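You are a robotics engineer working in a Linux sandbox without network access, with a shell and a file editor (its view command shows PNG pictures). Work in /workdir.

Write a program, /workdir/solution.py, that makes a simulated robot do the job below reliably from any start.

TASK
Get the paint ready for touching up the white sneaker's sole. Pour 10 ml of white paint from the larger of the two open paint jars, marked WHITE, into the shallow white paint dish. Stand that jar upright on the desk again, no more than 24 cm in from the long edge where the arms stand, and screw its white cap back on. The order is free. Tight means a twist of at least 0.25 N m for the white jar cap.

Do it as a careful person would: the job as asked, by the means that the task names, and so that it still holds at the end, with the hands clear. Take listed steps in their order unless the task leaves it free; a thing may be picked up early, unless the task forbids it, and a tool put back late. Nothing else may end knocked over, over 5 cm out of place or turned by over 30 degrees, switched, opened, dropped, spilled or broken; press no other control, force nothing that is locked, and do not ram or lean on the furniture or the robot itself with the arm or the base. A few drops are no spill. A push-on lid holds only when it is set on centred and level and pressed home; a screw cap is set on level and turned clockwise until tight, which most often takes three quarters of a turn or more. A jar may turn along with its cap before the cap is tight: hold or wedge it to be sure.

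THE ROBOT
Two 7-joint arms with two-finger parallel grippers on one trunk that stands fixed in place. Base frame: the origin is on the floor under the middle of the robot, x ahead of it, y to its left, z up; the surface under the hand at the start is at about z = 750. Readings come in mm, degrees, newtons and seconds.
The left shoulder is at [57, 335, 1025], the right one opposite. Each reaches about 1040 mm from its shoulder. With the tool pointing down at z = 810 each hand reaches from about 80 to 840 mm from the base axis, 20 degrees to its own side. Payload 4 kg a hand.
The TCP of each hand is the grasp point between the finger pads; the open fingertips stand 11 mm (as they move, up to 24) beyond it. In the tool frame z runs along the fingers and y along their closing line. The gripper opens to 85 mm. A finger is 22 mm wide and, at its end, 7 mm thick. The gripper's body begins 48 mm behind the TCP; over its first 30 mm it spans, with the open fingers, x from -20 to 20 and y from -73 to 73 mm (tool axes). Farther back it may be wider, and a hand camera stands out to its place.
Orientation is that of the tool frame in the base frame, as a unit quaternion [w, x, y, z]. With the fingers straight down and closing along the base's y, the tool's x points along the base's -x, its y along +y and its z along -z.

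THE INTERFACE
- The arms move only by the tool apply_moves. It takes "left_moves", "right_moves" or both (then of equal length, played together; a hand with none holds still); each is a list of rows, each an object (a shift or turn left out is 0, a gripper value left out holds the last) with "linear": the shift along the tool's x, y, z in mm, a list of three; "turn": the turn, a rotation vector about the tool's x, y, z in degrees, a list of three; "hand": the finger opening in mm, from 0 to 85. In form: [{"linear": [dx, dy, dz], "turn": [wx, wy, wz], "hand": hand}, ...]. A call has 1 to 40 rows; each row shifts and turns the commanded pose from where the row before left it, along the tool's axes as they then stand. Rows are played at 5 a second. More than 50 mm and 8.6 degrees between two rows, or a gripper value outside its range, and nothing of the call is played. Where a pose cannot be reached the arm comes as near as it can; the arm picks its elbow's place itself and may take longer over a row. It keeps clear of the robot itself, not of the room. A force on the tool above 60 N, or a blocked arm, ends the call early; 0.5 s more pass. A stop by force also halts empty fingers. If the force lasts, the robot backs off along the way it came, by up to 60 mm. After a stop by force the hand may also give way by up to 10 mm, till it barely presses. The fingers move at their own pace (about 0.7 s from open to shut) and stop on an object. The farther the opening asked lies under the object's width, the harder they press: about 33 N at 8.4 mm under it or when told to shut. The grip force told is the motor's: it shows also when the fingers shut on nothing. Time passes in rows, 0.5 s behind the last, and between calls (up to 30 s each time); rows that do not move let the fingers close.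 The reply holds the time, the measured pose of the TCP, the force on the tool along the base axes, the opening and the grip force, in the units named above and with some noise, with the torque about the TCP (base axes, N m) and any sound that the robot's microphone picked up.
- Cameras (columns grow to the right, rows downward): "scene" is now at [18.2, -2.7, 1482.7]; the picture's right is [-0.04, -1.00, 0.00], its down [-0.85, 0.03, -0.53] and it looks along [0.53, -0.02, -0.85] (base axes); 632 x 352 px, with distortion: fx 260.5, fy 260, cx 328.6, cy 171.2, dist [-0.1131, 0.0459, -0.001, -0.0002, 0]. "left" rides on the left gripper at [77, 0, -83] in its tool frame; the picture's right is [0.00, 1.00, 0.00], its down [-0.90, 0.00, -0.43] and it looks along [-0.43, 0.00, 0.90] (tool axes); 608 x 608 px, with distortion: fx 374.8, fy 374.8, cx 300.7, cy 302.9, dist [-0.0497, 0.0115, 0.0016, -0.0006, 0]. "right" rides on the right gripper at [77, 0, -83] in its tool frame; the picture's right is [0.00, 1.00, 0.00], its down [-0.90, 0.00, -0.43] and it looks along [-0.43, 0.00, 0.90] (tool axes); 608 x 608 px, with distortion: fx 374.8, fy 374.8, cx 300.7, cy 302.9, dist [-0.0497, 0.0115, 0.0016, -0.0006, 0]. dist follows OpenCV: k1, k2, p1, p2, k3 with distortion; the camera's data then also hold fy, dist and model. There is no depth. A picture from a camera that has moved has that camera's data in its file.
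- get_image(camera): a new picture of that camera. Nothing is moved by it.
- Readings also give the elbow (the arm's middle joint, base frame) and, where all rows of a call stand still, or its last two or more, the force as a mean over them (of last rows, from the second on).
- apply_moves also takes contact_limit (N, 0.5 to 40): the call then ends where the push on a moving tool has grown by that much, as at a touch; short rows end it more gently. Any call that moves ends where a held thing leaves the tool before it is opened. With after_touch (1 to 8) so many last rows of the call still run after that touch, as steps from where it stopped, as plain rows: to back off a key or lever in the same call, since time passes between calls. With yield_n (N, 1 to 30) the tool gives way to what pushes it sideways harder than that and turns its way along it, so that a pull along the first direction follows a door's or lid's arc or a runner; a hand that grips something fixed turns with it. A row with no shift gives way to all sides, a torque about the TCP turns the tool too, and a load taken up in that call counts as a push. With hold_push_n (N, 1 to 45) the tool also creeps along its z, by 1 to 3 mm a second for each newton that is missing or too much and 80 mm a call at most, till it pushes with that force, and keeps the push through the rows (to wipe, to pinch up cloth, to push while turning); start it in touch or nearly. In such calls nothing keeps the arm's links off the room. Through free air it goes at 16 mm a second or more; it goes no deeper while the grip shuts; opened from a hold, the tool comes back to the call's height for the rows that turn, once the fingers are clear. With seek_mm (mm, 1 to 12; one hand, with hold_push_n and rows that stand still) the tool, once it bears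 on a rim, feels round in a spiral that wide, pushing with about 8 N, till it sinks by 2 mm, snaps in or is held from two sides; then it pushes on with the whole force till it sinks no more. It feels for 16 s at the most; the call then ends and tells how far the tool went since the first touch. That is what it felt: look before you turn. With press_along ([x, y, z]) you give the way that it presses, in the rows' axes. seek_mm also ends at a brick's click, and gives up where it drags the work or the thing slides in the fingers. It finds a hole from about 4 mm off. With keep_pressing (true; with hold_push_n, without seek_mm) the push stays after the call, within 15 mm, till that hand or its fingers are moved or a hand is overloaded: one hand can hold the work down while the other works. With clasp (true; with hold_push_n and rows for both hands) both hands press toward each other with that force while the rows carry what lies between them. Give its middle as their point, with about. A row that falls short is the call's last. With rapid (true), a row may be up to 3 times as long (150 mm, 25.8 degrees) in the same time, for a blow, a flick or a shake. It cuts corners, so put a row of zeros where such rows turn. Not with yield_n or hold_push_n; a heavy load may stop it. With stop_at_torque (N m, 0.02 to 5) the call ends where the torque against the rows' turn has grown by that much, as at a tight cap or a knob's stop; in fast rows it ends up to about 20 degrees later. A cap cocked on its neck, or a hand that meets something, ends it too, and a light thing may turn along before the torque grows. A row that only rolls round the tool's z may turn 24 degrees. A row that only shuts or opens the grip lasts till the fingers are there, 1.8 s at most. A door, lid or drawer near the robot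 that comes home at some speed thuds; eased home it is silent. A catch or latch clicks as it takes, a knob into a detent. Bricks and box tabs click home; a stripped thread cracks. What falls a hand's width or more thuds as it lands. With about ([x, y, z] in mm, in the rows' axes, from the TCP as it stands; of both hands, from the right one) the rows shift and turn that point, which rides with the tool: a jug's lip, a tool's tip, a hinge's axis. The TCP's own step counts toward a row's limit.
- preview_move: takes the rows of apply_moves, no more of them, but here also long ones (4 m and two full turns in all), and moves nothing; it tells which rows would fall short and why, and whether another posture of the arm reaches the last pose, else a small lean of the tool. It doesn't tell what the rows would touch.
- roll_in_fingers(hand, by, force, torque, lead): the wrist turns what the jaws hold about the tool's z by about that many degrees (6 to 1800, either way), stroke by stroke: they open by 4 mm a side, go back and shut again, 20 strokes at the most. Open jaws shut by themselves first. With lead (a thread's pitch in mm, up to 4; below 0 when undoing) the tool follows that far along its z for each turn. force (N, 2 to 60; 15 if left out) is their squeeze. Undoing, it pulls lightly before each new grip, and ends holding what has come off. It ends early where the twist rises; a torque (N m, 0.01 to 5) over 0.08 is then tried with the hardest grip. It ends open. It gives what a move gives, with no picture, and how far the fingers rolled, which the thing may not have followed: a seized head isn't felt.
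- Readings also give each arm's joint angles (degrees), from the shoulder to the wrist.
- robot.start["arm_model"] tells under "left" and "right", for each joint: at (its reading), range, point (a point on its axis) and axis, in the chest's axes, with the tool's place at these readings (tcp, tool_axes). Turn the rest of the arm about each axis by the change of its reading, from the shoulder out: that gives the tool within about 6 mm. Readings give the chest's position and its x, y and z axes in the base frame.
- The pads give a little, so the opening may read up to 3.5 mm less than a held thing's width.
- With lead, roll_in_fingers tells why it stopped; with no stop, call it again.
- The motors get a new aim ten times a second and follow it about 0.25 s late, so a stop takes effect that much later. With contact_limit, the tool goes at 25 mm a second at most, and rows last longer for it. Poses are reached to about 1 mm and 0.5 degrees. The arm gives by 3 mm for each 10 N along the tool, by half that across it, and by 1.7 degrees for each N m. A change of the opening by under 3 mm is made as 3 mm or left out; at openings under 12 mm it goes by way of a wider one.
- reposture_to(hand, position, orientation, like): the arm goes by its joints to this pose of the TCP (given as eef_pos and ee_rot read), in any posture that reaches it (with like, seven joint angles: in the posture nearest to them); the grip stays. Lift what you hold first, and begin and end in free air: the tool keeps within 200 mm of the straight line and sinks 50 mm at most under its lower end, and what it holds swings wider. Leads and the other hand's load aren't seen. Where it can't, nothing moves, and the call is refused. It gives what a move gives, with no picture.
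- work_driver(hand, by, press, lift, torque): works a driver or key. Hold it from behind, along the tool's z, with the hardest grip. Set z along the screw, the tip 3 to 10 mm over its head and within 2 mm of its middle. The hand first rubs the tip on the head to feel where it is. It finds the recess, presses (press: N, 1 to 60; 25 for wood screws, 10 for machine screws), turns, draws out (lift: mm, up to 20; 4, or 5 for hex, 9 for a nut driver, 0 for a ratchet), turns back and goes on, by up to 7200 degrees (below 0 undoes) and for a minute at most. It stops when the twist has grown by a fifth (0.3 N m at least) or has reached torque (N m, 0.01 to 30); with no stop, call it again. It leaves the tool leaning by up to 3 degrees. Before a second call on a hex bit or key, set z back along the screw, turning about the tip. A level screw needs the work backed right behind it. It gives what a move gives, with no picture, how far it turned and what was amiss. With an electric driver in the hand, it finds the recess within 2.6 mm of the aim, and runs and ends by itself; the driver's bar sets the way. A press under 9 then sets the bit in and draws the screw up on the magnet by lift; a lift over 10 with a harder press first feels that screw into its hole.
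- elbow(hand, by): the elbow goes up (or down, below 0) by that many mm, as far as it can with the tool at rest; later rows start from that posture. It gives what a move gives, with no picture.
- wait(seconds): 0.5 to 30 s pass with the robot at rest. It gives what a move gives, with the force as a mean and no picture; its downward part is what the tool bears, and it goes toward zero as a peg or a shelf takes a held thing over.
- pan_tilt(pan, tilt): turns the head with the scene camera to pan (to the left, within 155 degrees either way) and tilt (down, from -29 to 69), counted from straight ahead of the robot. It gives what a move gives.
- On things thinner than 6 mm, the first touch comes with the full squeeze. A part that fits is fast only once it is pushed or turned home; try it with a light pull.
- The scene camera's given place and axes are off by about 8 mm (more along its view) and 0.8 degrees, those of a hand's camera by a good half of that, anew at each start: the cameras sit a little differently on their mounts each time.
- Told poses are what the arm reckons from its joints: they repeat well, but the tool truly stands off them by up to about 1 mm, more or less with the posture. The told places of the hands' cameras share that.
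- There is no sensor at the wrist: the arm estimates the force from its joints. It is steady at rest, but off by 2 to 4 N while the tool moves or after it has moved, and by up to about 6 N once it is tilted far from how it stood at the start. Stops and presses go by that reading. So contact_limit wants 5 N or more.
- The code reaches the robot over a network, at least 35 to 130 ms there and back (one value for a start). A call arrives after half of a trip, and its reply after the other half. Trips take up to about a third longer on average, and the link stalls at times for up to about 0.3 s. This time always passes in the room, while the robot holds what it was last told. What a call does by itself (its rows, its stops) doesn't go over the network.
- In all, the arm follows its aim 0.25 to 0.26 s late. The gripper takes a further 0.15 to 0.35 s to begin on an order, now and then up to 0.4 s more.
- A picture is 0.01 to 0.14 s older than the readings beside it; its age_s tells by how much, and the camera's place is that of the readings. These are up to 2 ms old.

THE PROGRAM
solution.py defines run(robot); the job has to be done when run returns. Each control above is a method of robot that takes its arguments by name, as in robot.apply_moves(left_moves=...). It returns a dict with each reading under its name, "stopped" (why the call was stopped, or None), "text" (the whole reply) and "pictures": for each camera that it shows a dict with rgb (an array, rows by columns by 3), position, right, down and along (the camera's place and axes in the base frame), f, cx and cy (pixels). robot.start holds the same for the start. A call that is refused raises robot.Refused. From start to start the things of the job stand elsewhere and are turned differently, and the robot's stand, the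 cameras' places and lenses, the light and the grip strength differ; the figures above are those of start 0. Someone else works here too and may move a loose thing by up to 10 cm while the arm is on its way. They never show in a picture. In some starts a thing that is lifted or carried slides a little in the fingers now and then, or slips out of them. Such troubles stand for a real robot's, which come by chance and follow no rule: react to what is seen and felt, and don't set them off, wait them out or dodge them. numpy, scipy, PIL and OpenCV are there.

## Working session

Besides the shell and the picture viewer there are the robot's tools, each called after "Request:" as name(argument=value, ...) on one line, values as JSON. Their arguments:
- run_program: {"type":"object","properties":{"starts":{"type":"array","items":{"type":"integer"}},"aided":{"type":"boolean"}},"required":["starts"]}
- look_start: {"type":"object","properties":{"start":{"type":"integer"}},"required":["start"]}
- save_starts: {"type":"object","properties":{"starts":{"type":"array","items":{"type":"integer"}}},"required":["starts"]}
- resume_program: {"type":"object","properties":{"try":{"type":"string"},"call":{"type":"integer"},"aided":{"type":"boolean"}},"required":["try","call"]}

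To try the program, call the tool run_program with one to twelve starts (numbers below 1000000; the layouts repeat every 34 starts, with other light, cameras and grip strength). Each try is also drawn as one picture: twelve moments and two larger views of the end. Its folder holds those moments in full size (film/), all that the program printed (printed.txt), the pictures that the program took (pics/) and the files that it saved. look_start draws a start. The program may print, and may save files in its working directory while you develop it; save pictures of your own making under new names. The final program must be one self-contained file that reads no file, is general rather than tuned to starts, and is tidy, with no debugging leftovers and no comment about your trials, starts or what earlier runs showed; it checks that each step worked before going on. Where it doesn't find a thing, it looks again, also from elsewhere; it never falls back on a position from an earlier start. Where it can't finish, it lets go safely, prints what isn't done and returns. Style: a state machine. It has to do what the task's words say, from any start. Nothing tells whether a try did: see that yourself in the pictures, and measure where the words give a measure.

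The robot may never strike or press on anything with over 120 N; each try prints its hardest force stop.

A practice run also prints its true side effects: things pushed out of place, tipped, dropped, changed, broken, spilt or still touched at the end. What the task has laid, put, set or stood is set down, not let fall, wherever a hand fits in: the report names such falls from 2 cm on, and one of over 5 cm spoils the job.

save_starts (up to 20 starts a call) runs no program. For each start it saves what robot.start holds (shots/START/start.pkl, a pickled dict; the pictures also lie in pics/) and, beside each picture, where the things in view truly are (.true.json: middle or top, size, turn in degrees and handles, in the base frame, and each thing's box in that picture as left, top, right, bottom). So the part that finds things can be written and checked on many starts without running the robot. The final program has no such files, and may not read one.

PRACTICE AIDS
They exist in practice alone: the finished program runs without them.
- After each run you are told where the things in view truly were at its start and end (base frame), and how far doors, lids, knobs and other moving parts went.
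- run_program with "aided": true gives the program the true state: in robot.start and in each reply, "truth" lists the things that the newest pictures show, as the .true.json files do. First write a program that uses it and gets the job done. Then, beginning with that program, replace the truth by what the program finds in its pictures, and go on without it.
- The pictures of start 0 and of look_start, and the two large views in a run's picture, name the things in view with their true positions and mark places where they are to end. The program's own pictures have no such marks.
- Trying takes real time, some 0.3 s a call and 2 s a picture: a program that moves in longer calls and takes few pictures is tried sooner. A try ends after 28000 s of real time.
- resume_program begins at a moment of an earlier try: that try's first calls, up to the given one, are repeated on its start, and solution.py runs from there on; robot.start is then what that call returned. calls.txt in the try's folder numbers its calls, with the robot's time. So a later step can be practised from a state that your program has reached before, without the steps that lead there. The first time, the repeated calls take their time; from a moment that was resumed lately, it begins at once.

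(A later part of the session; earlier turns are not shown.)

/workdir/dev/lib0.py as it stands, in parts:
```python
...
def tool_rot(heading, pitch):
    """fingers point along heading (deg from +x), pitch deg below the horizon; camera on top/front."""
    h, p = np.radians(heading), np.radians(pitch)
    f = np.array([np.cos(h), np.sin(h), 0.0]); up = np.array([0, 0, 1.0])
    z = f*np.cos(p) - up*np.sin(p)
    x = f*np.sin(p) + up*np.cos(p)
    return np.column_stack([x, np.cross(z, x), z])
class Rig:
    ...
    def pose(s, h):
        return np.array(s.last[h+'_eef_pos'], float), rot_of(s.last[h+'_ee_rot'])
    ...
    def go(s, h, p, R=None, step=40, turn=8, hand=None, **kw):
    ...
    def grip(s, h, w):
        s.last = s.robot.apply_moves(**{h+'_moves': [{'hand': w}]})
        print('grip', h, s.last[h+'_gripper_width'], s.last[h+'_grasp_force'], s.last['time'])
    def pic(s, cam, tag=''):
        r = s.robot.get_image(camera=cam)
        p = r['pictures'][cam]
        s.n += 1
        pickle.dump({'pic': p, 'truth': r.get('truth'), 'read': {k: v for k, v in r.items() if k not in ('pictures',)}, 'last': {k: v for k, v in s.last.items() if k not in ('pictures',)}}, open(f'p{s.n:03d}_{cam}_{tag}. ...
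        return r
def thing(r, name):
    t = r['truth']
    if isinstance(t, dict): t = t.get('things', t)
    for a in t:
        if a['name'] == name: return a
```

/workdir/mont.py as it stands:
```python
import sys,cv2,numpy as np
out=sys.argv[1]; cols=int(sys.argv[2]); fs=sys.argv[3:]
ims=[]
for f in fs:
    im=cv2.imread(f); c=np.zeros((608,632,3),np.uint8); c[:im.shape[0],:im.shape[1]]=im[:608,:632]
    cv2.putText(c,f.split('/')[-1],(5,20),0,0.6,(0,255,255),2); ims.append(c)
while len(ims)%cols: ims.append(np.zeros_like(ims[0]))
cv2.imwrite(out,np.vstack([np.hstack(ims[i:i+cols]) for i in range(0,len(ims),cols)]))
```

View /workdir/v/m.png

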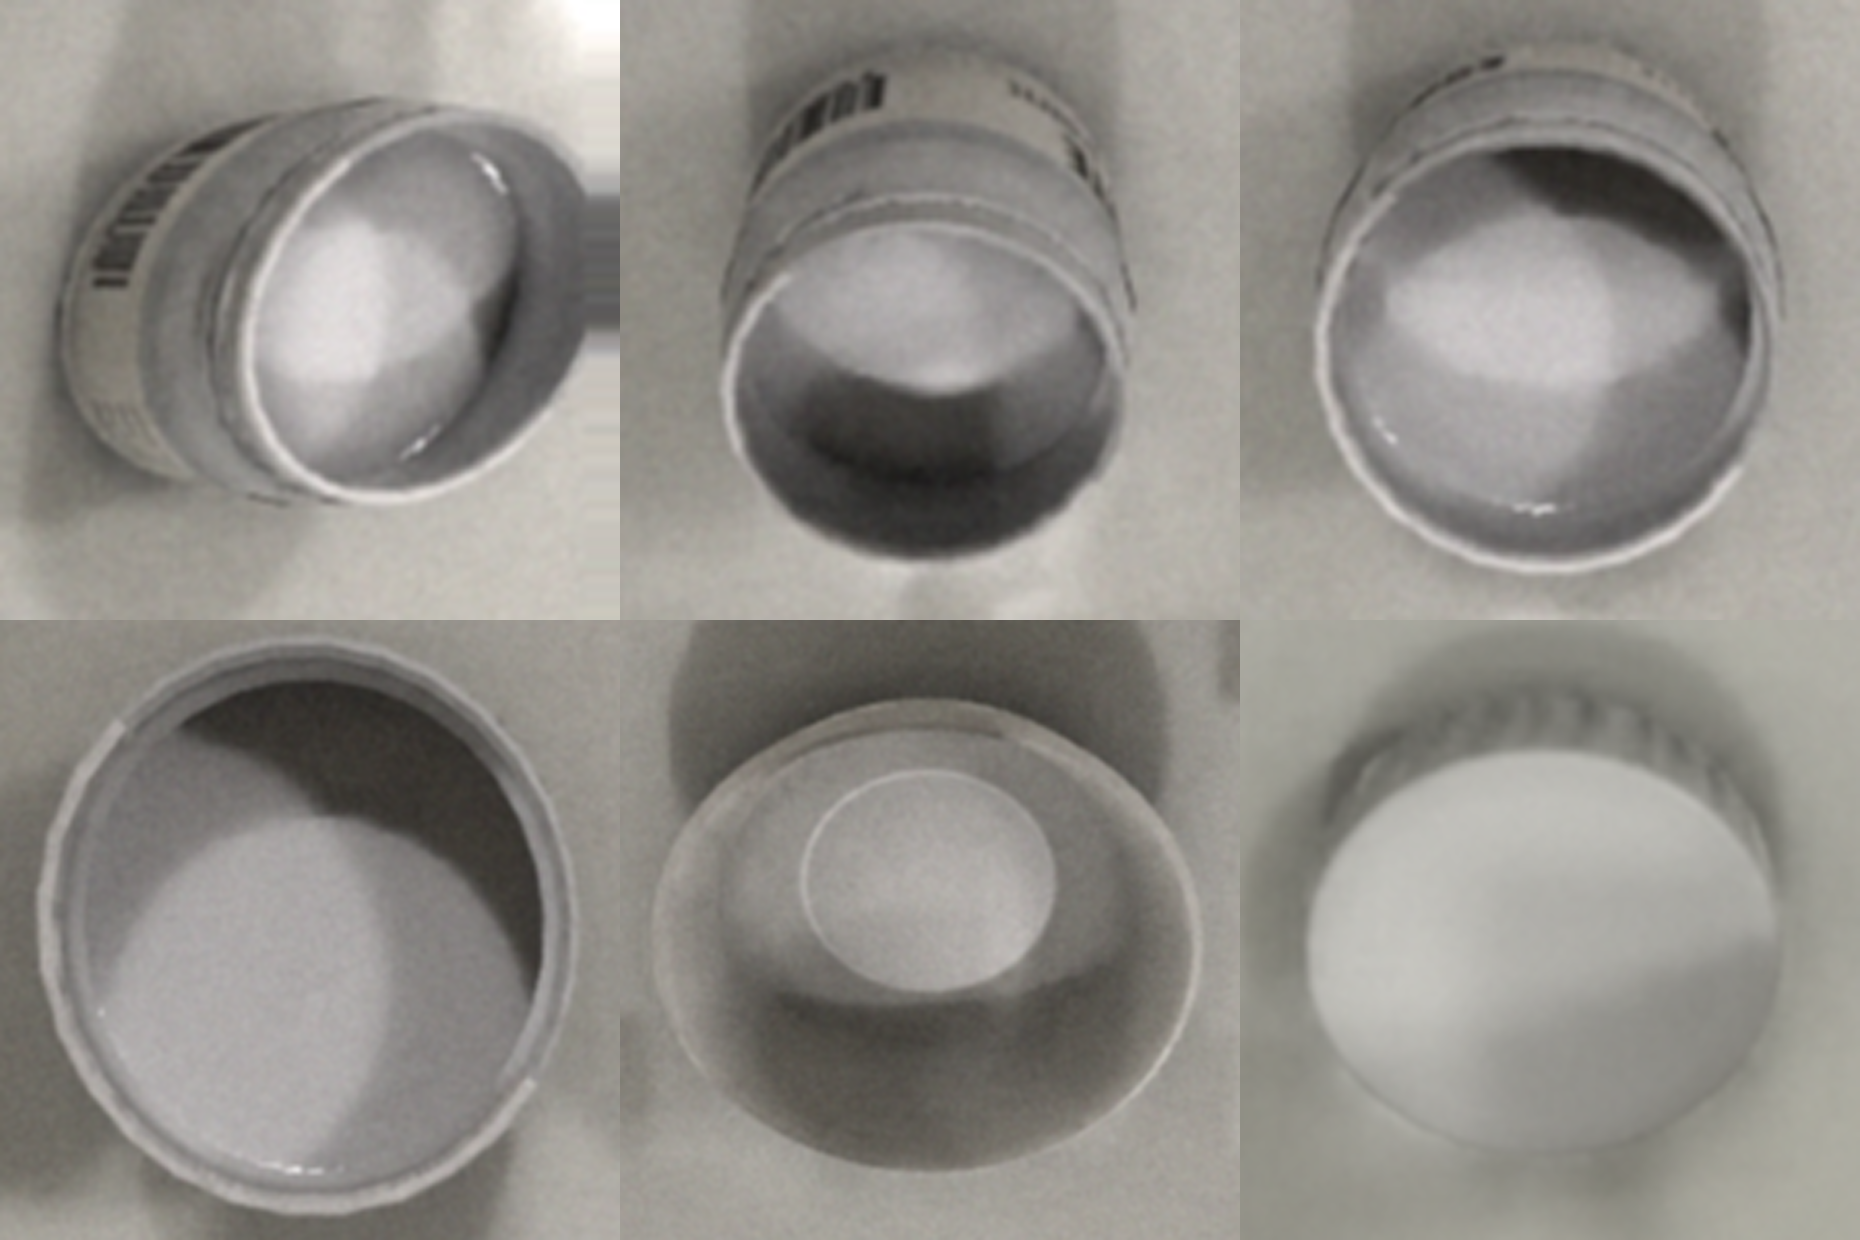

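```bash
cd /workdir && cat > dev/kin.py <<'E'
import numpy as np, pickle
from scipy.spatial.transform import Rotation as Rot
import sys; sys.path.insert(0,'/workdir/dev')
from lib0 import tool_rot
S=pickle.load(open('/workdir/shots/0/start.pkl','rb'))
class Kin:
    def __init__(s,h,st=S):
        m=st['arm_model'][h]; s.at=np.array(m['at']); s.pt=np.array(m['point'])+st['chest position']; s.ax=np.array(m['axis']); s.ax/=np.linalg.norm(s.ax,axis=1)[:,None]
        s.tcp=np.array(m['tcp'])+st['chest position']; s.R=np.array(m['tool_axes']).T; s.rng=np.array(m['range'])
    def fk(s,q):
        R=np.eye(3); t=np.zeros(3); P=[];A=[]
        for i in range(7):
            P.append(R@s.pt[i]+t); A.append(R@s.ax[i])
            Ri=Rot.from_rotvec(s.ax[i]*np.radians(q[i]-s.at[i])).as_matrix()
            t=t+R@(s.pt[i]-Ri@s.pt[i]); R=R@Ri
        return R@s.tcp+t,R@s.R,np.array(P),np.array(A)
    def ik(s,p,R,q0,it=100,center=0.0):
        q=np.array(q0,float)
        for k in range(it):
            pp,RR,P,A=s.fk(q)
            e=np.r_[(p-pp)/300,Rot.from_matrix(R@RR.T).as_rotvec()]
            J=np.vstack([np.cross(A,pp-P).T/300,A.T])
            Ji=J.T@np.linalg.inv(J@J.T+1e-4*np.eye(6))
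            mid=s.rng.mean(1); half=(s.rng[:,1]-s.rng[:,0])/2; u=(q-mid)/half
            dq=Ji@e+(np.eye(7)-Ji@J)@(-center*u**7)
            dq=np.degrees(dq); dq*=min(1,15/max(1e-9,abs(dq).max()))
            q=np.clip(q+dq,s.rng[:,0],s.rng[:,1])
            if np.linalg.norm(e)<1e-4 and (center==0 or abs(dq).max()<0.05): break
        return q,np.linalg.norm(e)
    def path(s,q,p,R,n=12,center=0.1):
        p0,R0,_,_=s.fk(q); w=Rot.from_matrix(R0.T@R).as_rotvec(); worst=0
        for i in range(1,n+1):
            q,e=s.ik(p0+(p-p0)*i/n,R0@Rot.from_rotvec(w*i/n).as_matrix(),q,it=15,center=center); worst=max(worst,e)
        return q,worst
E
cat > dev/k1.py <<'E'
from kin import *
np.set_printoptions(suppress=True,precision=0,linewidth=200)
K=Kin('right'); L=Kin('left')
for nm,k in (('R',K),('L',L)):
  for hd in (180,135,90,45,0,-45,-90,-135):
    q=k.at
    for h2 in np.linspace(180,hd if (nm=='R' and hd>=-45) or hd>=135 else hd+360,6)[1:]:
        q,w=k.path(q,np.array([330,-50 if nm=='R' else 50,900.]),tool_rot(h2,90),n=4)
    print(nm,'down',hd,q,round(w,3))
    q,w=k.path(q,np.array([330,-50 if nm=='R' else 50,770.]),tool_rot(hd,20))
    print(nm,'   side',hd,q,round(w,3),k.fk(q)[2][3])
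E
cd dev && python3 k1.py
```

```text
R down 180 [ 12.  29. -48. 109.  27.  54. 107.] 0.0
R    side 180 [  7.  90. -54.  57.  13. 105. 130.] 0.0 [ 479. -286. 1027.]
R down 135 [ 25.  24. -28. 109.  14.  50.  75.] 0.0
R    side 135 [-22.  86. -54.  93.   1.  59. 121.] 0.0 [ 445. -497. 1056.]
R down 90 [ 34.  22. -16. 110.   8.  49.  36.] 0.0
R    side 90 [-47.  98. -55. 132.  17.  -3. 102.] 0.0 [ 341. -639.  975.]
R down 45 [ 42.  21.  -5. 110.   2.  49.  -3.] 0.0
R    side 45 [  65.  105.    9.  145.  -26. -117.  -40.] 0.633 [235.  36. 913.]
R down 0 [ 50.  21.   6. 110.  -3.  49. -43.] 0.0
R    side 0 [ 139.   94.   57.  133.   -0.    1. -116.] 0.0 [-253.  -51.  991.]
R down -45 [ 59.  21.  17. 110.  -8.  49. -82.] 0.0
R    side -45 [ 112.   81.   50.   94.    5.   62. -126.] 0.0 [ -89.   59. 1085.]
R down -90 [   0.   68. -101.  108.   66.   93.  159.] 0.0
R    side -90 [ 51.  85. -37.  55.  50. 117. 175.] 0.173 [ 331.  -10. 1064.]
R down -135 [ -1.  49. -81. 108.  52.  71. 128.] 0.0
R    side -135 [ 38.  90. -29.  34.  19. 117. 167.] 0.31 [ 393.  -73. 1031.]
L down 180 [  7.  34. -58. 109.  34.  57. 100.] 0.0
L    side 180 [  7.  91. -55.  57.  14. 105. 130.] 0.0 [ 479.  288. 1024.]
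L down 135 [ -1.  51. -83. 108.  53.  73. 126.] 0.0
L    side 135 [ 38.  90. -29.  34.  19. 117. 167.] 0.311 [ 393.   73. 1030.]
L down 90 [  57.   21.   15.  110.   -7.   49. -128.] 0.0
L    side 90 [  84.   87.   50.   58.  -10.  106. -133.] 0.0 [ 112.  -87. 1042.]
L down 45 [ 47.  21.   1. 110.  -1.  49. -90.] 0.0
L    side 45 [ 110.   79.   46.   94.    9.   62. -130.] 0.0 [ -77.  -61. 1098.]
L down 0 [ 38.  22. -10. 110.   5.  49. -51.] 0.0
L    side 0 [ 139.   94.   57.  133.    8.    1. -125.] 0.0 [-253.   51.  991.]
L down -45 [ 30.  23. -21. 109.  11.  49. -11.] 0.0
L    side -45 [  95.  115.   35.  145.  -40. -117.  -87.] 0.65 [ 36. -50. 846.]
L down -90 [ 22.  25. -32. 109.  17.  51.  27.] 0.0
L    side -90 [-46.  97. -55. 132.  40.  -3.  79.] 0.0 [345. 637. 981.]
L down -135 [ 14.  28. -45. 109.  25.  53.  65.] 0.0
L    side -135 [-25.  90. -60.  93.   9.  59. 114.] 0.0 [ 439.  513. 1029.]
```

```bash
cd /workdir && cat > dev/e2.py <<'E'
def run(robot):
    g = Rig(robot)
    J = np.array(thing(robot.start, 'white paint jar')['centre']); D = np.array(thing(robot.start, 'white paint dish')['centre']); C = np.array(thing(robot.start, 'white jar cap')['centre'])
    def tr(r):
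        print([t for t in r['truth'] if t['name'] in ('white paint jar','white paint dish','kitchen scale')])
    g.go('left', [400, 330, 1000], tool_rot(180, 90))
    g.go('right', [J[0], J[1]-60, 900], tool_rot(90, 90))
    R = tool_rot(90, 20)
    g.go('right', J+[0, -20, 60], tool_rot(90, 45)); g.pic('right', 'lvl')
    g.go('right', J+[0, -50, 25], R); g.pic('right', 'lvl')
    R = tool_rot(90, 45)
    g.go('right', J-R[:,2]*50, R); g.pic('right', 'lvl')
    P = J + R[:,2]*(-4) + [0,0,2]
    g.go('right', P, R, step=15)
    g.grip('right', 0); tr(g.pic('right', 'held'))
    g.go('right', P+[0,0,100], R, step=15); print(g.last['text']); print(g.last.get('truth'))
    g.go('right', [350, 0, 930], R, step=20)
    g.go('left', [350, 150, 1000], tool_rot(-90, 90))
    g.go('left', [350, 100, 870], tool_rot(-90, 10)); tr(g.pic('left', 'side'))
    g.go('left', [350, 60, 860], tool_rot(-90, 5)); tr(g.pic('left', 'side'))
    g.go('left', [350, 200, 950], tool_rot(-90, 45))
    g.go('right', [380, -300, 950], tool_rot(60,45), step=20)
    g.go('right', [400, -700, 900], tool_rot(0,45), step=20)
    g.go('right', [640, -700, 830], tool_rot(0,45), step=20); tr(g.pic('right', 'scale'))
    g.go('right', [640, -700, 770+P[2]-750-4], step=4, contact_limit=6); print(g.last['text'])
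    g.grip('right', 85); tr(g.pic('right', 'scale'))
    p, R = g.pose('right')
    g.go('right', p-R[:,2]*70); tr(g.pic('right', 'scale'))
    g.go('right', [560,-700,860], tool_rot(0,70)); tr(g.pic('right', 'scale'))
    g.pic('scene')
E
cat dev/lib0.py dev/e2.py > solution.py
```

```text
(no output)
```

Request:
run_program(starts=[0], aided=true)

```text
start 0: the program ran to its end; ended at 43 s after 31 calls; force stops 0; side effects: none; picture: runs/005_start0/film.png
truly, at the start (base frame, mm): white paint jar middle [301.0, 43.0, 771.0], turned -163.0 degrees; white paint dish middle [396.0, -76.0, 764.0], turned -131.0 degrees; bare desk edge top [380.0, -25.0, 750.0], turned 180.0 degrees; black jar cap middle [536.0, 272.0, 789.0], turned -90.0 degrees; yellow jar cap middle [534.0, 196.0, 789.0], turned -90.0 degrees; black paint jar middle [536.0, 272.0, 771.0], turned -90.0 degrees; red jar cap middle [597.0, 216.0, 789.0], turned -90.0 degrees; yellow paint jar middle [534.0, 196.0, 771.0], turned -90.0 degrees; red paint jar middle [597.0, 216.0, 771.0], turned -90.0 degrees; white jar cap middle [380.0, 180.0, 756.0], turned 180.0 degrees; green jar cap middle [660.0, 228.0, 789.0], turned -90.0 degrees; rinsing cup middle [546.0, -213.0, 793.0], turned 180.0 degrees; yellow paint brush middle [534.0, -369.0, 837.0], turned -178.0 degrees; red paint brush middle [534.0, -382.0, 838.0], turned 179.0 degrees; green paint jar middle [660.0, 228.0, 771.0], turned -90.0 degrees; wax dauber middle [542.0, -292.0, 785.0], turned 180.0 degrees
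truly, at the end (base frame, mm): white paint jar middle [643.0, -699.0, 789.0], turned 107.0 degrees; white paint dish middle [396.0, -76.0, 764.0], turned -131.0 degrees; bare desk edge top [380.0, -25.0, 750.0], turned 180.0 degrees; kitchen scale tare button middle [554.0, -755.0, 769.0], slid to -0.0 (shut 0.0, open 2.0); kitchen scale middle [640.0, -700.0, 759.0], turned -90.0 degrees; white jar cap middle [380.0, 180.0, 756.0], turned 180.0 degrees; white shoelace middle [645.0, -855.0, 752.0]; yellow jar cap middle [534.0, 196.0, 789.0], turned -90.0 degrees; black jar cap middle [536.0, 272.0, 789.0], turned -90.0 degrees; brown sneaker middle [679.0, -485.0, 801.0], turned -176.0 degrees; yellow paint jar middle [534.0, 196.0, 771.0], turned -90.0 degrees; black paint jar middle [536.0, 272.0, 771.0], turned -90.0 degrees; red jar cap middle [597.0, 216.0, 789.0], turned -90.0 degrees; red paint jar middle [597.0, 216.0, 771.0], turned -90.0 degrees; red paint brush middle [534.0, -382.0, 838.0], turned 179.0 degrees; right desk drawer middle [359.0, -585.0, 633.0], slid to 0.0 (shut 0.0, open 220.0)
truly, parts that move: middle desk drawer slides from 0 (shut) to 220 (open) mm: 0 at the start, 0 to 0 on the way, 0 at the end; right desk drawer slides from 0 (shut) to 220 (open) mm: 0 at the start, 0 to 0 on the way, 0 at the end; eyelets drawer slides from 0 (shut) to 120 (open) mm: 0 at the start, 0 to 0 on the way, 0 at the end; chalk drawer slides from 0 (shut) to 120 (open) mm: 0 at the start, 0 to 0 on the way, 0 at the end; spare caps drawer slides from 0 (shut) to 120 (open) mm: 0 at the start, 0 to 0 on the way, 0 at the end; erasers drawer slides from 0 (shut) to 120 (open) mm: 0 at the start, 0 to 0 on the way, 0 at the end; heel pads drawer slides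 from 0 (shut) to 120 (open) mm: 0 at the start, 0 to 0 on the way, 0 at the end; kitchen scale tare button slides from 0 (shut) to 2 (open) mm: -0 at the start, -0 to -0 on the way, -0 at the end
.16 t 39.2 None J [-69.3, 63.0, -41.8, 90.9, 1.7, 4.7, 55.2] F [3.3, -0.3, 0.7] []
time: 39.2
left_eef_pos: [349.5, 200.4, 949.7]
left_ee_rot: [0.27, 0.654, -0.652, 0.272]
left_ft_force: [-2.6, -1.8, 0.1]
left_ft_torque: [0.05, -0.21, 0.22]
left_gripper_width: 85.3
left_grasp_force: 0.1
left_joint angles: [-67.6, 38.7, -73.1, 126.8, -13.0, 39.9, 99.1]
left_elbow: [148.9, 572.8, 1357.1]
right_eef_pos: [640.4, -699.1, 793.6]
right_ee_rot: [0.0, 0.924, 0.001, 0.383]
right_ft_force: [3.3, -0.3, 0.7]
right_ft_torque: [0.2, 0.22, 0.62]
right_gripper_width: 40.8
right_grasp_force: 33.0
right_joint angles: [-69.3, 63.0, -41.8, 90.9, 1.7, 4.7, 55.2]
right_elbow: [185.1, -680.9, 1219.0]
right joints allow a turn about the tool's z of: [300.0, -190.0]
chest position: [-0.0, -0.0, 1024.9]
chest axes: [[1.0, 0.0, 0.0], [0.0, 1.0, -0.0001], [0.0, 0.0001, 1.0]]
head pan, tilt: [-2.1, 58.1]
grip right 84.8 0.1 40.6
[{'name': 'white paint jar', 'centre': [643.0, -699.0, 789.0], 'size': [42.0, 42.0, 42.0], 'yaw': 107.0, 'tilt': 0, 'foot_top_z': [768.0, 810.0]}, {'name': 'white paint dish', 'centre': [396.0, -76.0, 764.0], 'size': [72.0, 70.0, 29.0], 'yaw': -131.0, 'tilt': 0, 'foot_top_z': [750.0, 779.0]}, {'name': 'kitchen scale', 'centre': [640.0, -700.0, 759.0], 'size': [170.0, 220.0, 18.0], 'yaw': -90.0, 'tilt': 0, 'foot_top_z': [750.0, 768.0]}]
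go right [ 590.3 -699.1  842.2] err [0.1 0.5 0. ] 0.11 t 41.6 None J [-76.9, 56.3, -45.7, 97.9, 1.8, 7.2, 55.2] F [3.6, -0.4, -1.7] []
[{'name': 'white paint jar', 'centre': [643.0, -699.0, 789.0], 'size': [42.0, 42.0, 42.0], 'yaw': 107.0, 'tilt': 0, 'foot_top_z': [768.0, 810.0]}, {'name': 'white paint dish', 'centre': [396.0, -76.0, 764.0], 'size': [72.0, 70.0, 29.0], 'yaw': -131.0, 'tilt': 0, 'foot_top_z': [750.0, 779.0]}, {'name': 'kitchen scale', 'centre': [640.0, -700.0, 759.0], 'size': [170.0, 220.0, 18.0], 'yaw': -90.0, 'tilt': 0, 'foot_top_z': [750.0, 768.0]}]
go right [ 560 -700  860] err [-0.1 -0.9  0.2] 0.22 t 43.1 None J [-54.9, 44.7, -20.4, 82.5, 1.5, 39.3, 41.0] F [2.5, 1.7, -0.4] []
[{'name': 'white paint jar', 'centre': [643.0, -699.0, 789.0], 'size': [42.0, 42.0, 42.0], 'yaw': 107.0, 'tilt': 0, 'foot_top_z': [768.0, 810.0]}, {'name': 'white paint dish', 'centre': [396.0, -76.0, 764.0], 'size': [72.0, 70.0, 29.0], 'yaw': -131.0, 'tilt': 0, 'foot_top_z': [750.0, 779.0]}, {'name': 'kitchen scale', 'centre': [640.0, -700.0, 759.0], 'size': [170.0, 220.0, 18.0], 'yaw': -90.0, 'tilt': 0, 'foot_top_z': [750.0, 768.0]}]
```

```bash
cd /workdir && grep -E "^(go|grip)" runs/005_start0/printed.txt | cut -c1-200; python3 mont.py v/m.png 3 $(ls runs/005_start0/pics/*.png | grep -v 000_ | sed -n '1,6p;9,10p'; ls runs/005_start0/pics/*scene.png | tail -1)
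```

```text
go left [ 400  330 1000] err [-0.4  0.2 -0.4] 0.16 t 1.2 None J [-51.0, 16.3, -63.0, 106.2, 15.8, 66.9, 162.7] F [0.2, 0.2, 0.0] []
go right [301. -17. 900.] err [-0.8 -0.6  0. ] 0.18 t 4.4 None J [38.5, 23.4, -18.7, 108.4, 9.7, 49.9, 28.1] F [0.2, 0.6, -2.0] []
go right [301.  23. 831.] err [0.1 0.8 0.7] 0.24 t 6.2 None J [-8.4, 52.4, -54.2, 137.5, 1.3, -16.7, 64.7] F [1.5, -1.2, -0.2] []
go right [301.  -7. 796.] err [ 0.3  0.1 -0.6] 0.52 t 7.7 None J [-34.4, 92.4, -52.8, 138.3, 32.5, -19.6, 81.5] F [1.7, -3.0, 0.2] []
go right [301.    7.6 806.4] err [ 0.1 -0.  -0.5] 0.5 t 9.2 None J [-9.8, 57.1, -51.5, 138.7, 3.8, -19.3, 68.0] F [1.9, -2.8, -1.1] []
go right [301.   40.2 775.8] err [-0.3 -0.2 -0.4] 0.12 t 10.5 None J [-1.5, 62.1, -47.5, 136.1, 2.8, -25.9, 68.2] F [3.0, -1.1, -0.3] []
grip right 40.8 31.8 12.6
go right [301.   40.2 875.8] err [ 0.2 -0.2  0.2] 0.26 t 14.6 None J [-9.2, 44.7, -59.4, 134.5, -1.6, -8.8, 60.3] F [0.1, -2.4, -3.2] []
go right [350   0 930] err [-0.3 -0.4 -0.1] 0.26 t 16.2 None J [-26.6, 41.6, -69.9, 126.8, 0.6, 10.9, 61.4] F [0.5, -1.2, -1.3] []
go left [ 350  150 1000] err [ 1.  -0.2 -0.3] 0.5 t 19.2 None J [-7.9, 12.4, -47.3, 106.0, 10.1, 65.9, 46.7] F [-0.1, 0.1, -0.1] []
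go left [350 100 870] err [ 0.   0.2 -0.2] 0.35 t 22.0 None J [-57.7, 89.8, -61.6, 130.0, -18.7, 18.2, 131.6] F [-3.1, -3.0, 0.2] []
go left [350  60 860] err [-1.  -0.4  0.1] 0.37 t 23.1 None J [-53.8, 99.9, -62.9, 129.2, -17.3, 12.4, 134.1] F [-3.2, -2.8, 0.6] []
go left [350 200 950] err [-0.4  0.6 -0.8] 0.12 t 24.8 None J [-67.7, 38.7, -73.1, 126.9, -13.0, 39.8, 99.1] F [-2.4, -2.1, -0.5] []
go right [ 380 -300  950] err [ 1.5  0.1 -0.6] 0.29 t 28.5 None J [-92.6, 45.1, -85.3, 132.8, 3.0, 28.1, 72.8] F [3.0, -0.4, -0.6] []
go right [ 400 -700  900] err [-0.3  0.3  0.1] 0.12 t 33.3 None J [-111.1, 49.5, -61.7, 114.5, 2.8, 16.4, 66.0] F [4.9, 2.3, -2.1] []
go right [ 640 -700  830] err [ 1.1 -0.8 -0.4] 0.12 t 36.5 None J [-69.4, 58.9, -42.1, 90.4, 0.3, 8.4, 53.9] F [2.9, -0.2, -2.0] []
go right [ 640.  -700.   791.8] err [0.4 0.9 1.8] 0.16 t 39.2 None J [-69.3, 63.0, -41.8, 90.9, 1.7, 4.7, 55.2] F [3.3, -0.3, 0.7] []
grip right 84.8 0.1 40.6
go right [ 590.3 -699.1  842.2] err [0.1 0.5 0. ] 0.11 t 41.6 None J [-76.9, 56.3, -45.7, 97.9, 1.8, 7.2, 55.2] F [3.6, -0.4, -1.7] []
go right [ 560 -700  860] err [-0.1 -0.9  0.2] 0.22 t 43.1 None J [-54.9, 44.7, -20.4, 82.5, 1.5, 39.3, 41.0] F [2.5, 1.7, -0.4] []
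```

View /workdir/v/m.png

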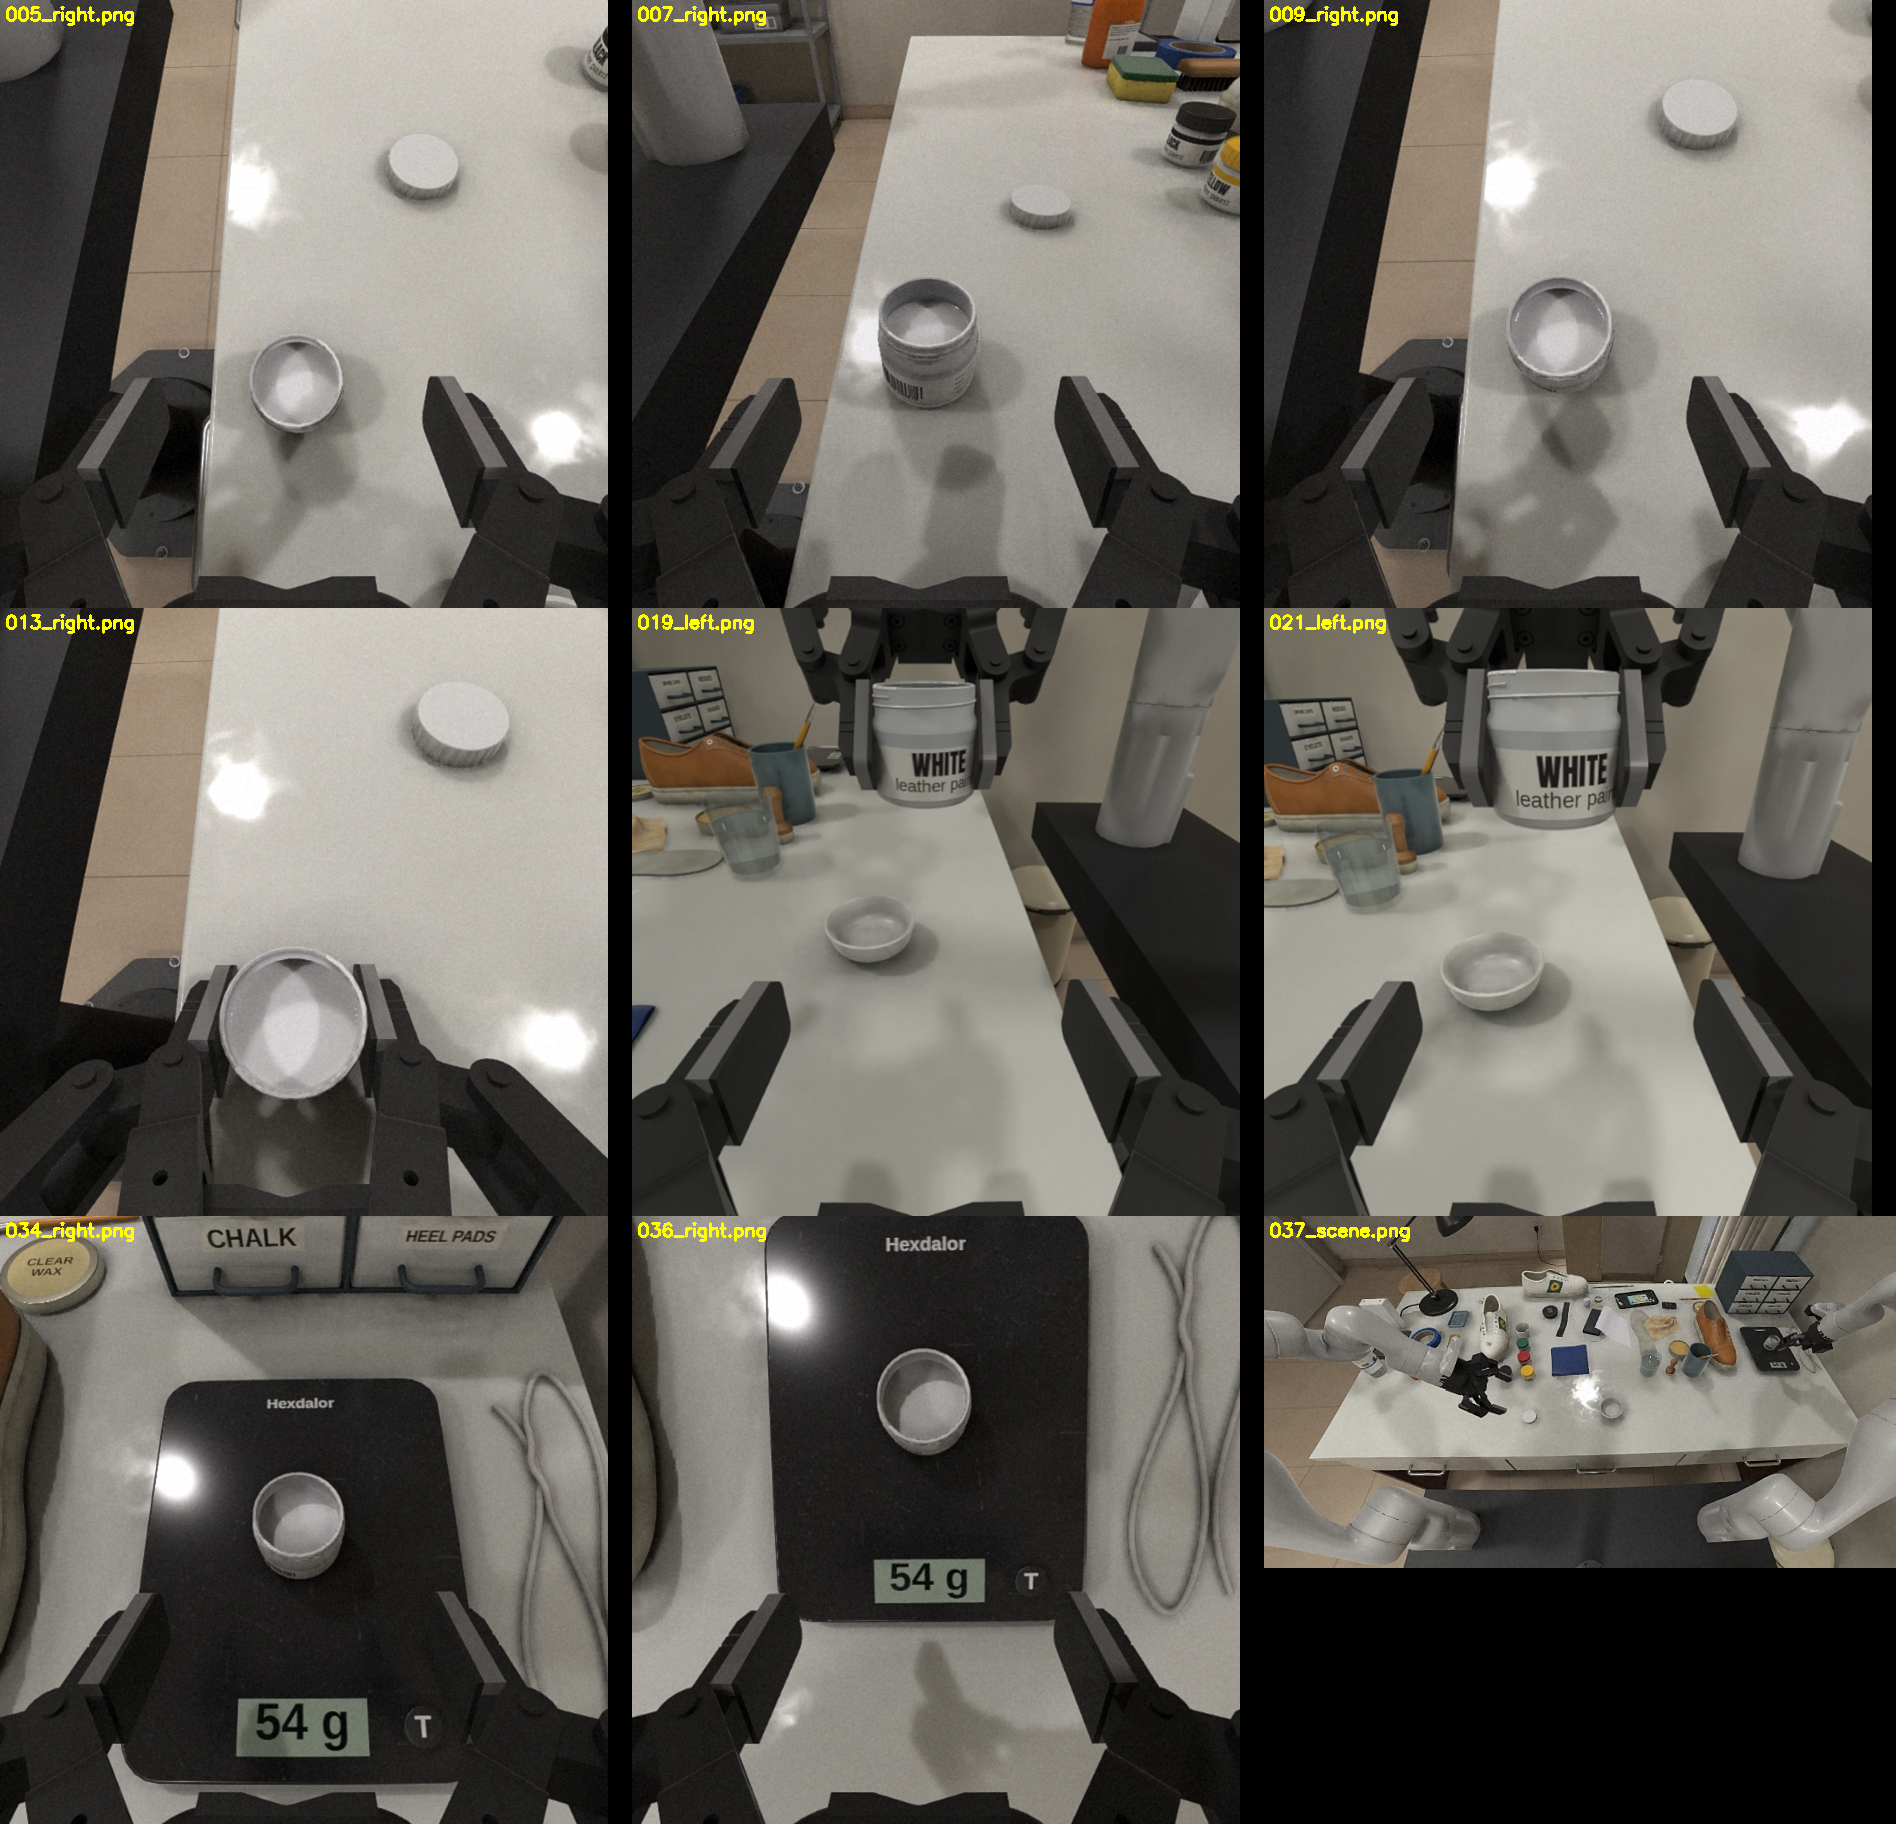

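```bash
cd /workdir && cat > dev/e3.py <<'E'
def run(robot):
    g = Rig(robot)
    J = np.array(thing(robot.start, 'white paint jar')['centre']); D = np.array(thing(robot.start, 'white paint dish')['centre']); C = np.array(thing(robot.start, 'white jar cap')['centre'])
    def tr(r):
        print([(t['name'],t['centre'],t['tilt']) for t in r['truth'] if t['name'] in ('white paint jar','white paint dish')])
    def look(h, target, dist, pitch, heading):
        R = tool_rot(heading, pitch)
        cam = target - R@np.array([-0.43, 0, 0.903])*dist
        g.go(h, cam - R@np.array([77, 0, -83.]), R)
    for i in range(3):
        g.last = robot.apply_moves(left_moves=[{'linear':[0,0,0]}]); print(g.last['left_eef_pos'], g.last['left_ee_rot'])
    for d in [0.3,0.3,0.3,0.3,1,1,-1,-1,-0.3,-0.3,-.3,-.3,20,-20,20,-20]:
        g.last = robot.apply_moves(left_moves=[{'linear':[0,d,0]}]); print(d, g.last['left_eef_pos'], g.last['left_ee_rot'])
    g.go('left', [400, 330, 1000], tool_rot(180, 90))
    g.go('left', [400, 250, 1000], tool_rot(-90, 90))
    g.go('right', [J[0], J[1]-60, 900], tool_rot(90, 90))
    R = tool_rot(90, 45)
    g.go('right', J-R[:,2]*70, R)
    off = lambda R: R[:,2]*(-4) + [0,0,2]
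    g.go('right', J+off(R), R, step=15)
    g.grip('right', 0)
    g.go('right', J+off(R)+[0,0,60], R, step=15)
    look('left', D+[0,0,15], 230, 15, -75)
    S = np.array([640, -700, 789.])
    for th in [0, 25, 30, 35, 40, 45, 50, 55, 60, 65, 70, 80, 100]:
        hd = 60; f = np.array([np.cos(np.radians(hd)), np.sin(np.radians(hd)), 0]); R0 = tool_rot(hd, 45)
        lip_t = R0.T@(f*19.5+[0,0,21]-off(R0))
        def at(t):
            R = tool_rot(hd, 45+t); lip = np.array([D[0], D[1], 0])-5*f+[0,0,789+42*max(0.1,np.cos(np.radians(t)))]
            return lip-R@lip_t, R
        if th:
            g.go('right', at(0)[0]+[0,0,30], at(0)[1], step=30)
            g.go('right', *at(th-15), step=10, turn=4)
            g.go('right', *at(th), step=10, turn=2)
            print('TH', th, g.last['right_ee_rot'])
            tr(g.pic('right', f'pour{th}a')); g.pic('left', f'pour{th}a')
            g.last = robot.wait(seconds=8); print(g.last['text'][-200:])
            g.pic('right', f'pour{th}b'); g.pic('left', f'pour{th}b')
            g.go('right', *at(th-15), step=10, turn=5)
            g.go('right', at(0)[0]+[0,0,10], at(0)[1], step=10, turn=5)
        g.go('right', [380, -300, 880], tool_rot(60,45), step=30)
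        g.go('right', [400, -700, 860], tool_rot(0,45), step=30)
        R = tool_rot(0,45)
        g.go('right', S+off(R)+[0,0,20], R, step=30)
        g.go('right', S+off(R)+[0,0,-1], R, step=8)
        g.grip('right', 85)
        g.go('right', S+off(R)-R[:,2]*70); r = g.pic('right', f'scale{th}'); tr(r)
        S = np.array(thing(r, 'white paint jar')['centre'])
        g.go('right', S+[-50,0,25], tool_rot(0,25)); g.pic('right', f'lvl{th}')
        g.go('right', S+off(R)-R[:,2]*50, R)
        g.go('right', S+off(R), R, step=15)
        g.grip('right', 0)
        g.go('right', S+off(R)+[0,0,50], R, step=15)
        g.go('right', [400, -700, 860], tool_rot(0,45), step=30)
        g.go('right', [380, -300, 880], tool_rot(60,45), step=30)
E
cat dev/lib0.py dev/e3.py > solution.py
```

```text
(no output)
```

Request:
run_program(starts=[0], aided=true)

```text
start 0: the program ran to its end; ended at 612 s after 342 calls; force stops 0; side effects: sneaker tan was pushed out of place; jar white is still touched; picture: runs/006_start0/film.png
truly, at the start (base frame, mm): white paint jar middle [301.0, 43.0, 771.0], turned -163.0 degrees; white paint dish middle [396.0, -76.0, 764.0], turned -131.0 degrees; bare desk edge top [380.0, -25.0, 750.0], turned 180.0 degrees; black jar cap middle [536.0, 272.0, 789.0], turned -90.0 degrees; yellow jar cap middle [534.0, 196.0, 789.0], turned -90.0 degrees; black paint jar middle [536.0, 272.0, 771.0], turned -90.0 degrees; red jar cap middle [597.0, 216.0, 789.0], turned -90.0 degrees; yellow paint jar middle [534.0, 196.0, 771.0], turned -90.0 degrees; red paint jar middle [597.0, 216.0, 771.0], turned -90.0 degrees; white jar cap middle [380.0, 180.0, 756.0], turned 180.0 degrees; green jar cap middle [660.0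, 228.0, 789.0], turned -90.0 degrees; rinsing cup middle [546.0, -213.0, 793.0], turned 180.0 degrees; yellow paint brush middle [534.0, -369.0, 837.0], turned -178.0 degrees; red paint brush middle [534.0, -382.0, 838.0], turned 179.0 degrees; green paint jar middle [660.0, 228.0, 771.0], turned -90.0 degrees; wax dauber middle [542.0, -292.0, 785.0], turned 180.0 degrees
truly, at the end (base frame, mm): white paint jar middle [381.0, -298.0, 875.0], turned 166.0 degrees; white paint dish middle [396.0, -76.0, 764.0], turned -131.0 degrees; bare desk edge top [380.0, -25.0, 750.0], turned 180.0 degrees; white jar cap middle [380.0, 180.0, 756.0], turned 180.0 degrees; wax dauber middle [542.0, -292.0, 785.0], turned 180.0 degrees; yellow paint brush middle [553.0, -395.0, 838.0], turned -152.0 degrees; red paint brush middle [558.0, -404.0, 837.0], turned -157.0 degrees; middle desk drawer middle [359.0, -25.0, 633.0], slid to 0.0 (shut 0.0, open 220.0); rinsing cup middle [546.0, -213.0, 793.0], turned 180.0 degrees; brush pot middle [575.0, -392.0, 800.0], turned -151.0 degrees; yellow jar cap middle [534.0, 196.0, 789.0], turned -90.0 degrees; yellow paint jar middle [534.0, 196.0, 771.0], turned -90.0 degrees; folded cleaning cloth middle [605.0, 60.0, 753.0], its own corners [[667.0, 130.0, 751.0], [660.0, 130.0, 753.0], [661.0, 126.0, 754.0], [665.0, 123.0, 756.0]], 27% lying open; open wax tin middle [640.0, -345.0, 760.0], turned 180.0 degrees; black jar cap middle [536.0, 272.0, 789.0], turned -90.0 degrees; red jar cap middle [597.0, 216.0, 789.0], turned -90.0 degrees
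truly, parts that move: middle desk drawer slides from 0 (shut) to 220 (open) mm: 0 at the start, 0 to 0 on the way, 0 at the end; right desk drawer slides from 0 (shut) to 220 (open) mm: 0 at the start, 0 to 0 on the way, 0 at the end; eyelets drawer slides from 0 (shut) to 120 (open) mm: 0 at the start, 0 to 0 on the way, 0 at the end; chalk drawer slides from 0 (shut) to 120 (open) mm: 0 at the start, 0 to 0 on the way, 0 at the end; kitchen scale tare button slides from 0 (shut) to 2 (open) mm: -0 at the start, -0 to -0 on the way, -0 at the end; spare caps drawer slides from 0 (shut) to 120 (open) mm: 0 at the start, 0 to 0 on the way, 0 at the end
57.7, 23.4, 75.4, -4.2, 87.0, 25.4] F [1.8, 0.8, -1.7] []
go right [387.5 -90.8 818. ] err [0.9 0.2 0. ] 0.48 t 570.5 None J [54.3, 69.5, 23.0, 58.0, -1.8, 106.7, 25.3] F [3.2, 1.3, -1.3] []
TH 100 [0.227, 0.768, 0.445, -0.4]
[('white paint jar', [386.0, -94.0, 814.0], 100), ('white paint dish', [396.0, -76.0, 764.0], 0)]
.4, 23.0, 58.0, -1.8, 106.7, 25.2]
right_elbow: [295.0, -11.9, 1170.0]
chest position: [-0.0, -0.0, 1024.9]
chest axes: [[1.0, 0.0, 0.0], [0.0, 1.0, 0.0], [0.0, 0.0, 1.0]]
head pan, tilt: [-2.1, 58.1]
go right [384.5 -96.  814. ] err [ 0.  -0.3  0.3] 0.26 t 580.7 None J [55.9, 57.8, 24.0, 75.4, -4.7, 87.2, 26.0] F [3.2, 0.4, -1.0] []
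go right [382.3 -99.7 824.8] err [ 1.2  0.2 -1.1] 5.23 t 585.4 None J [-27.8, 56.1, -64.8, 145.0, -34.2, -34.2, 86.2] F [2.7, -2.4, 0.6] []
go right [ 380 -300  880] err [  5.  181.9 -50.7] 4.91 t 587.4 None J [-37.5, 74.4, -85.0, 145.1, -58.4, -50.1, 116.1] F [2.2, -1.8, -1.1] []
go right [ 400 -700  860] err [-11.8 572.5 -29.5] 60.25 t 588.3 None J [-39.9, 73.5, -84.7, 144.6, -59.9, -47.8, 118.2] F [2.5, -0.7, -2.9] []
go right [ 637.2 -703.   813.8] err [-4.2 -1.6 -0.5] 0.58 t 593.2 None J [-80.7, 76.4, -70.4, 91.1, -94.3, -26.0, 166.7] F [3.8, 0.4, 0.1] []
go right [ 637.2 -703.   792.8] err [-0.6  0.   0.6] 0.13 t 594.4 None J [-79.8, 78.0, -68.6, 90.5, -92.4, -24.4, 166.2] F [3.2, 1.6, -0.1] []
grip right 85.3 0.1 596.0
go right [ 587.7 -703.   843.3] err [-0.6  0.4  0.8] 0.26 t 597.0 None J [-87.4, 72.7, -73.0, 97.5, -98.0, -26.7, 169.8] F [2.9, -0.5, -1.3] []
[('white paint jar', [641.0, -703.0, 789.0], 0), ('white paint dish', [396.0, -76.0, 764.0], 0)]
go right [ 591. -703.  814.] err [-0.5 -0.7 -0.7] 0.13 t 598.6 None J [-96.3, 94.6, -77.7, 103.4, -54.7, -16.3, 149.6] F [5.2, -0.4, 0.3] []
go right [ 602.8 -703.   829.2] err [-0.3  0.3 -1. ] 0.39 t 601.5 None J [-64.9, 51.8, -25.3, 96.1, -69.3, 16.6, 118.2] F [2.5, 1.4, 0.4] []
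go right [ 638.2 -703.   793.8] err [0.4 0.2 0.3] 0.4 t 602.8 None J [-60.9, 57.5, -25.1, 90.6, -69.4, 14.0, 117.7] F [2.6, 0.5, -1.7] []
grip right 40.3 33.1 604.6
go right [ 638.2 -703.   843.8] err [-0.2 -0.2  0.8] 0.24 t 606.1 None J [-58.0, 50.6, -19.7, 91.1, -65.5, 19.3, 108.8] F [2.9, 1.0, -0.9] []
go right [ 400 -700  860] err [-0.3 -0.1 -0.8] 0.34 t 608.4 None J [-90.6, 40.4, -26.4, 116.5, -68.9, 27.4, 134.8] F [4.5, 0.9, 0.4] []
go right [ 380 -300  880] err [-0.3  0.   0. ] 0.08 t 611.8 None J [-69.3, 33.9, -42.9, 138.4, -55.7, 27.9, 144.1] F [1.2, -1.1, -0.7] []
```

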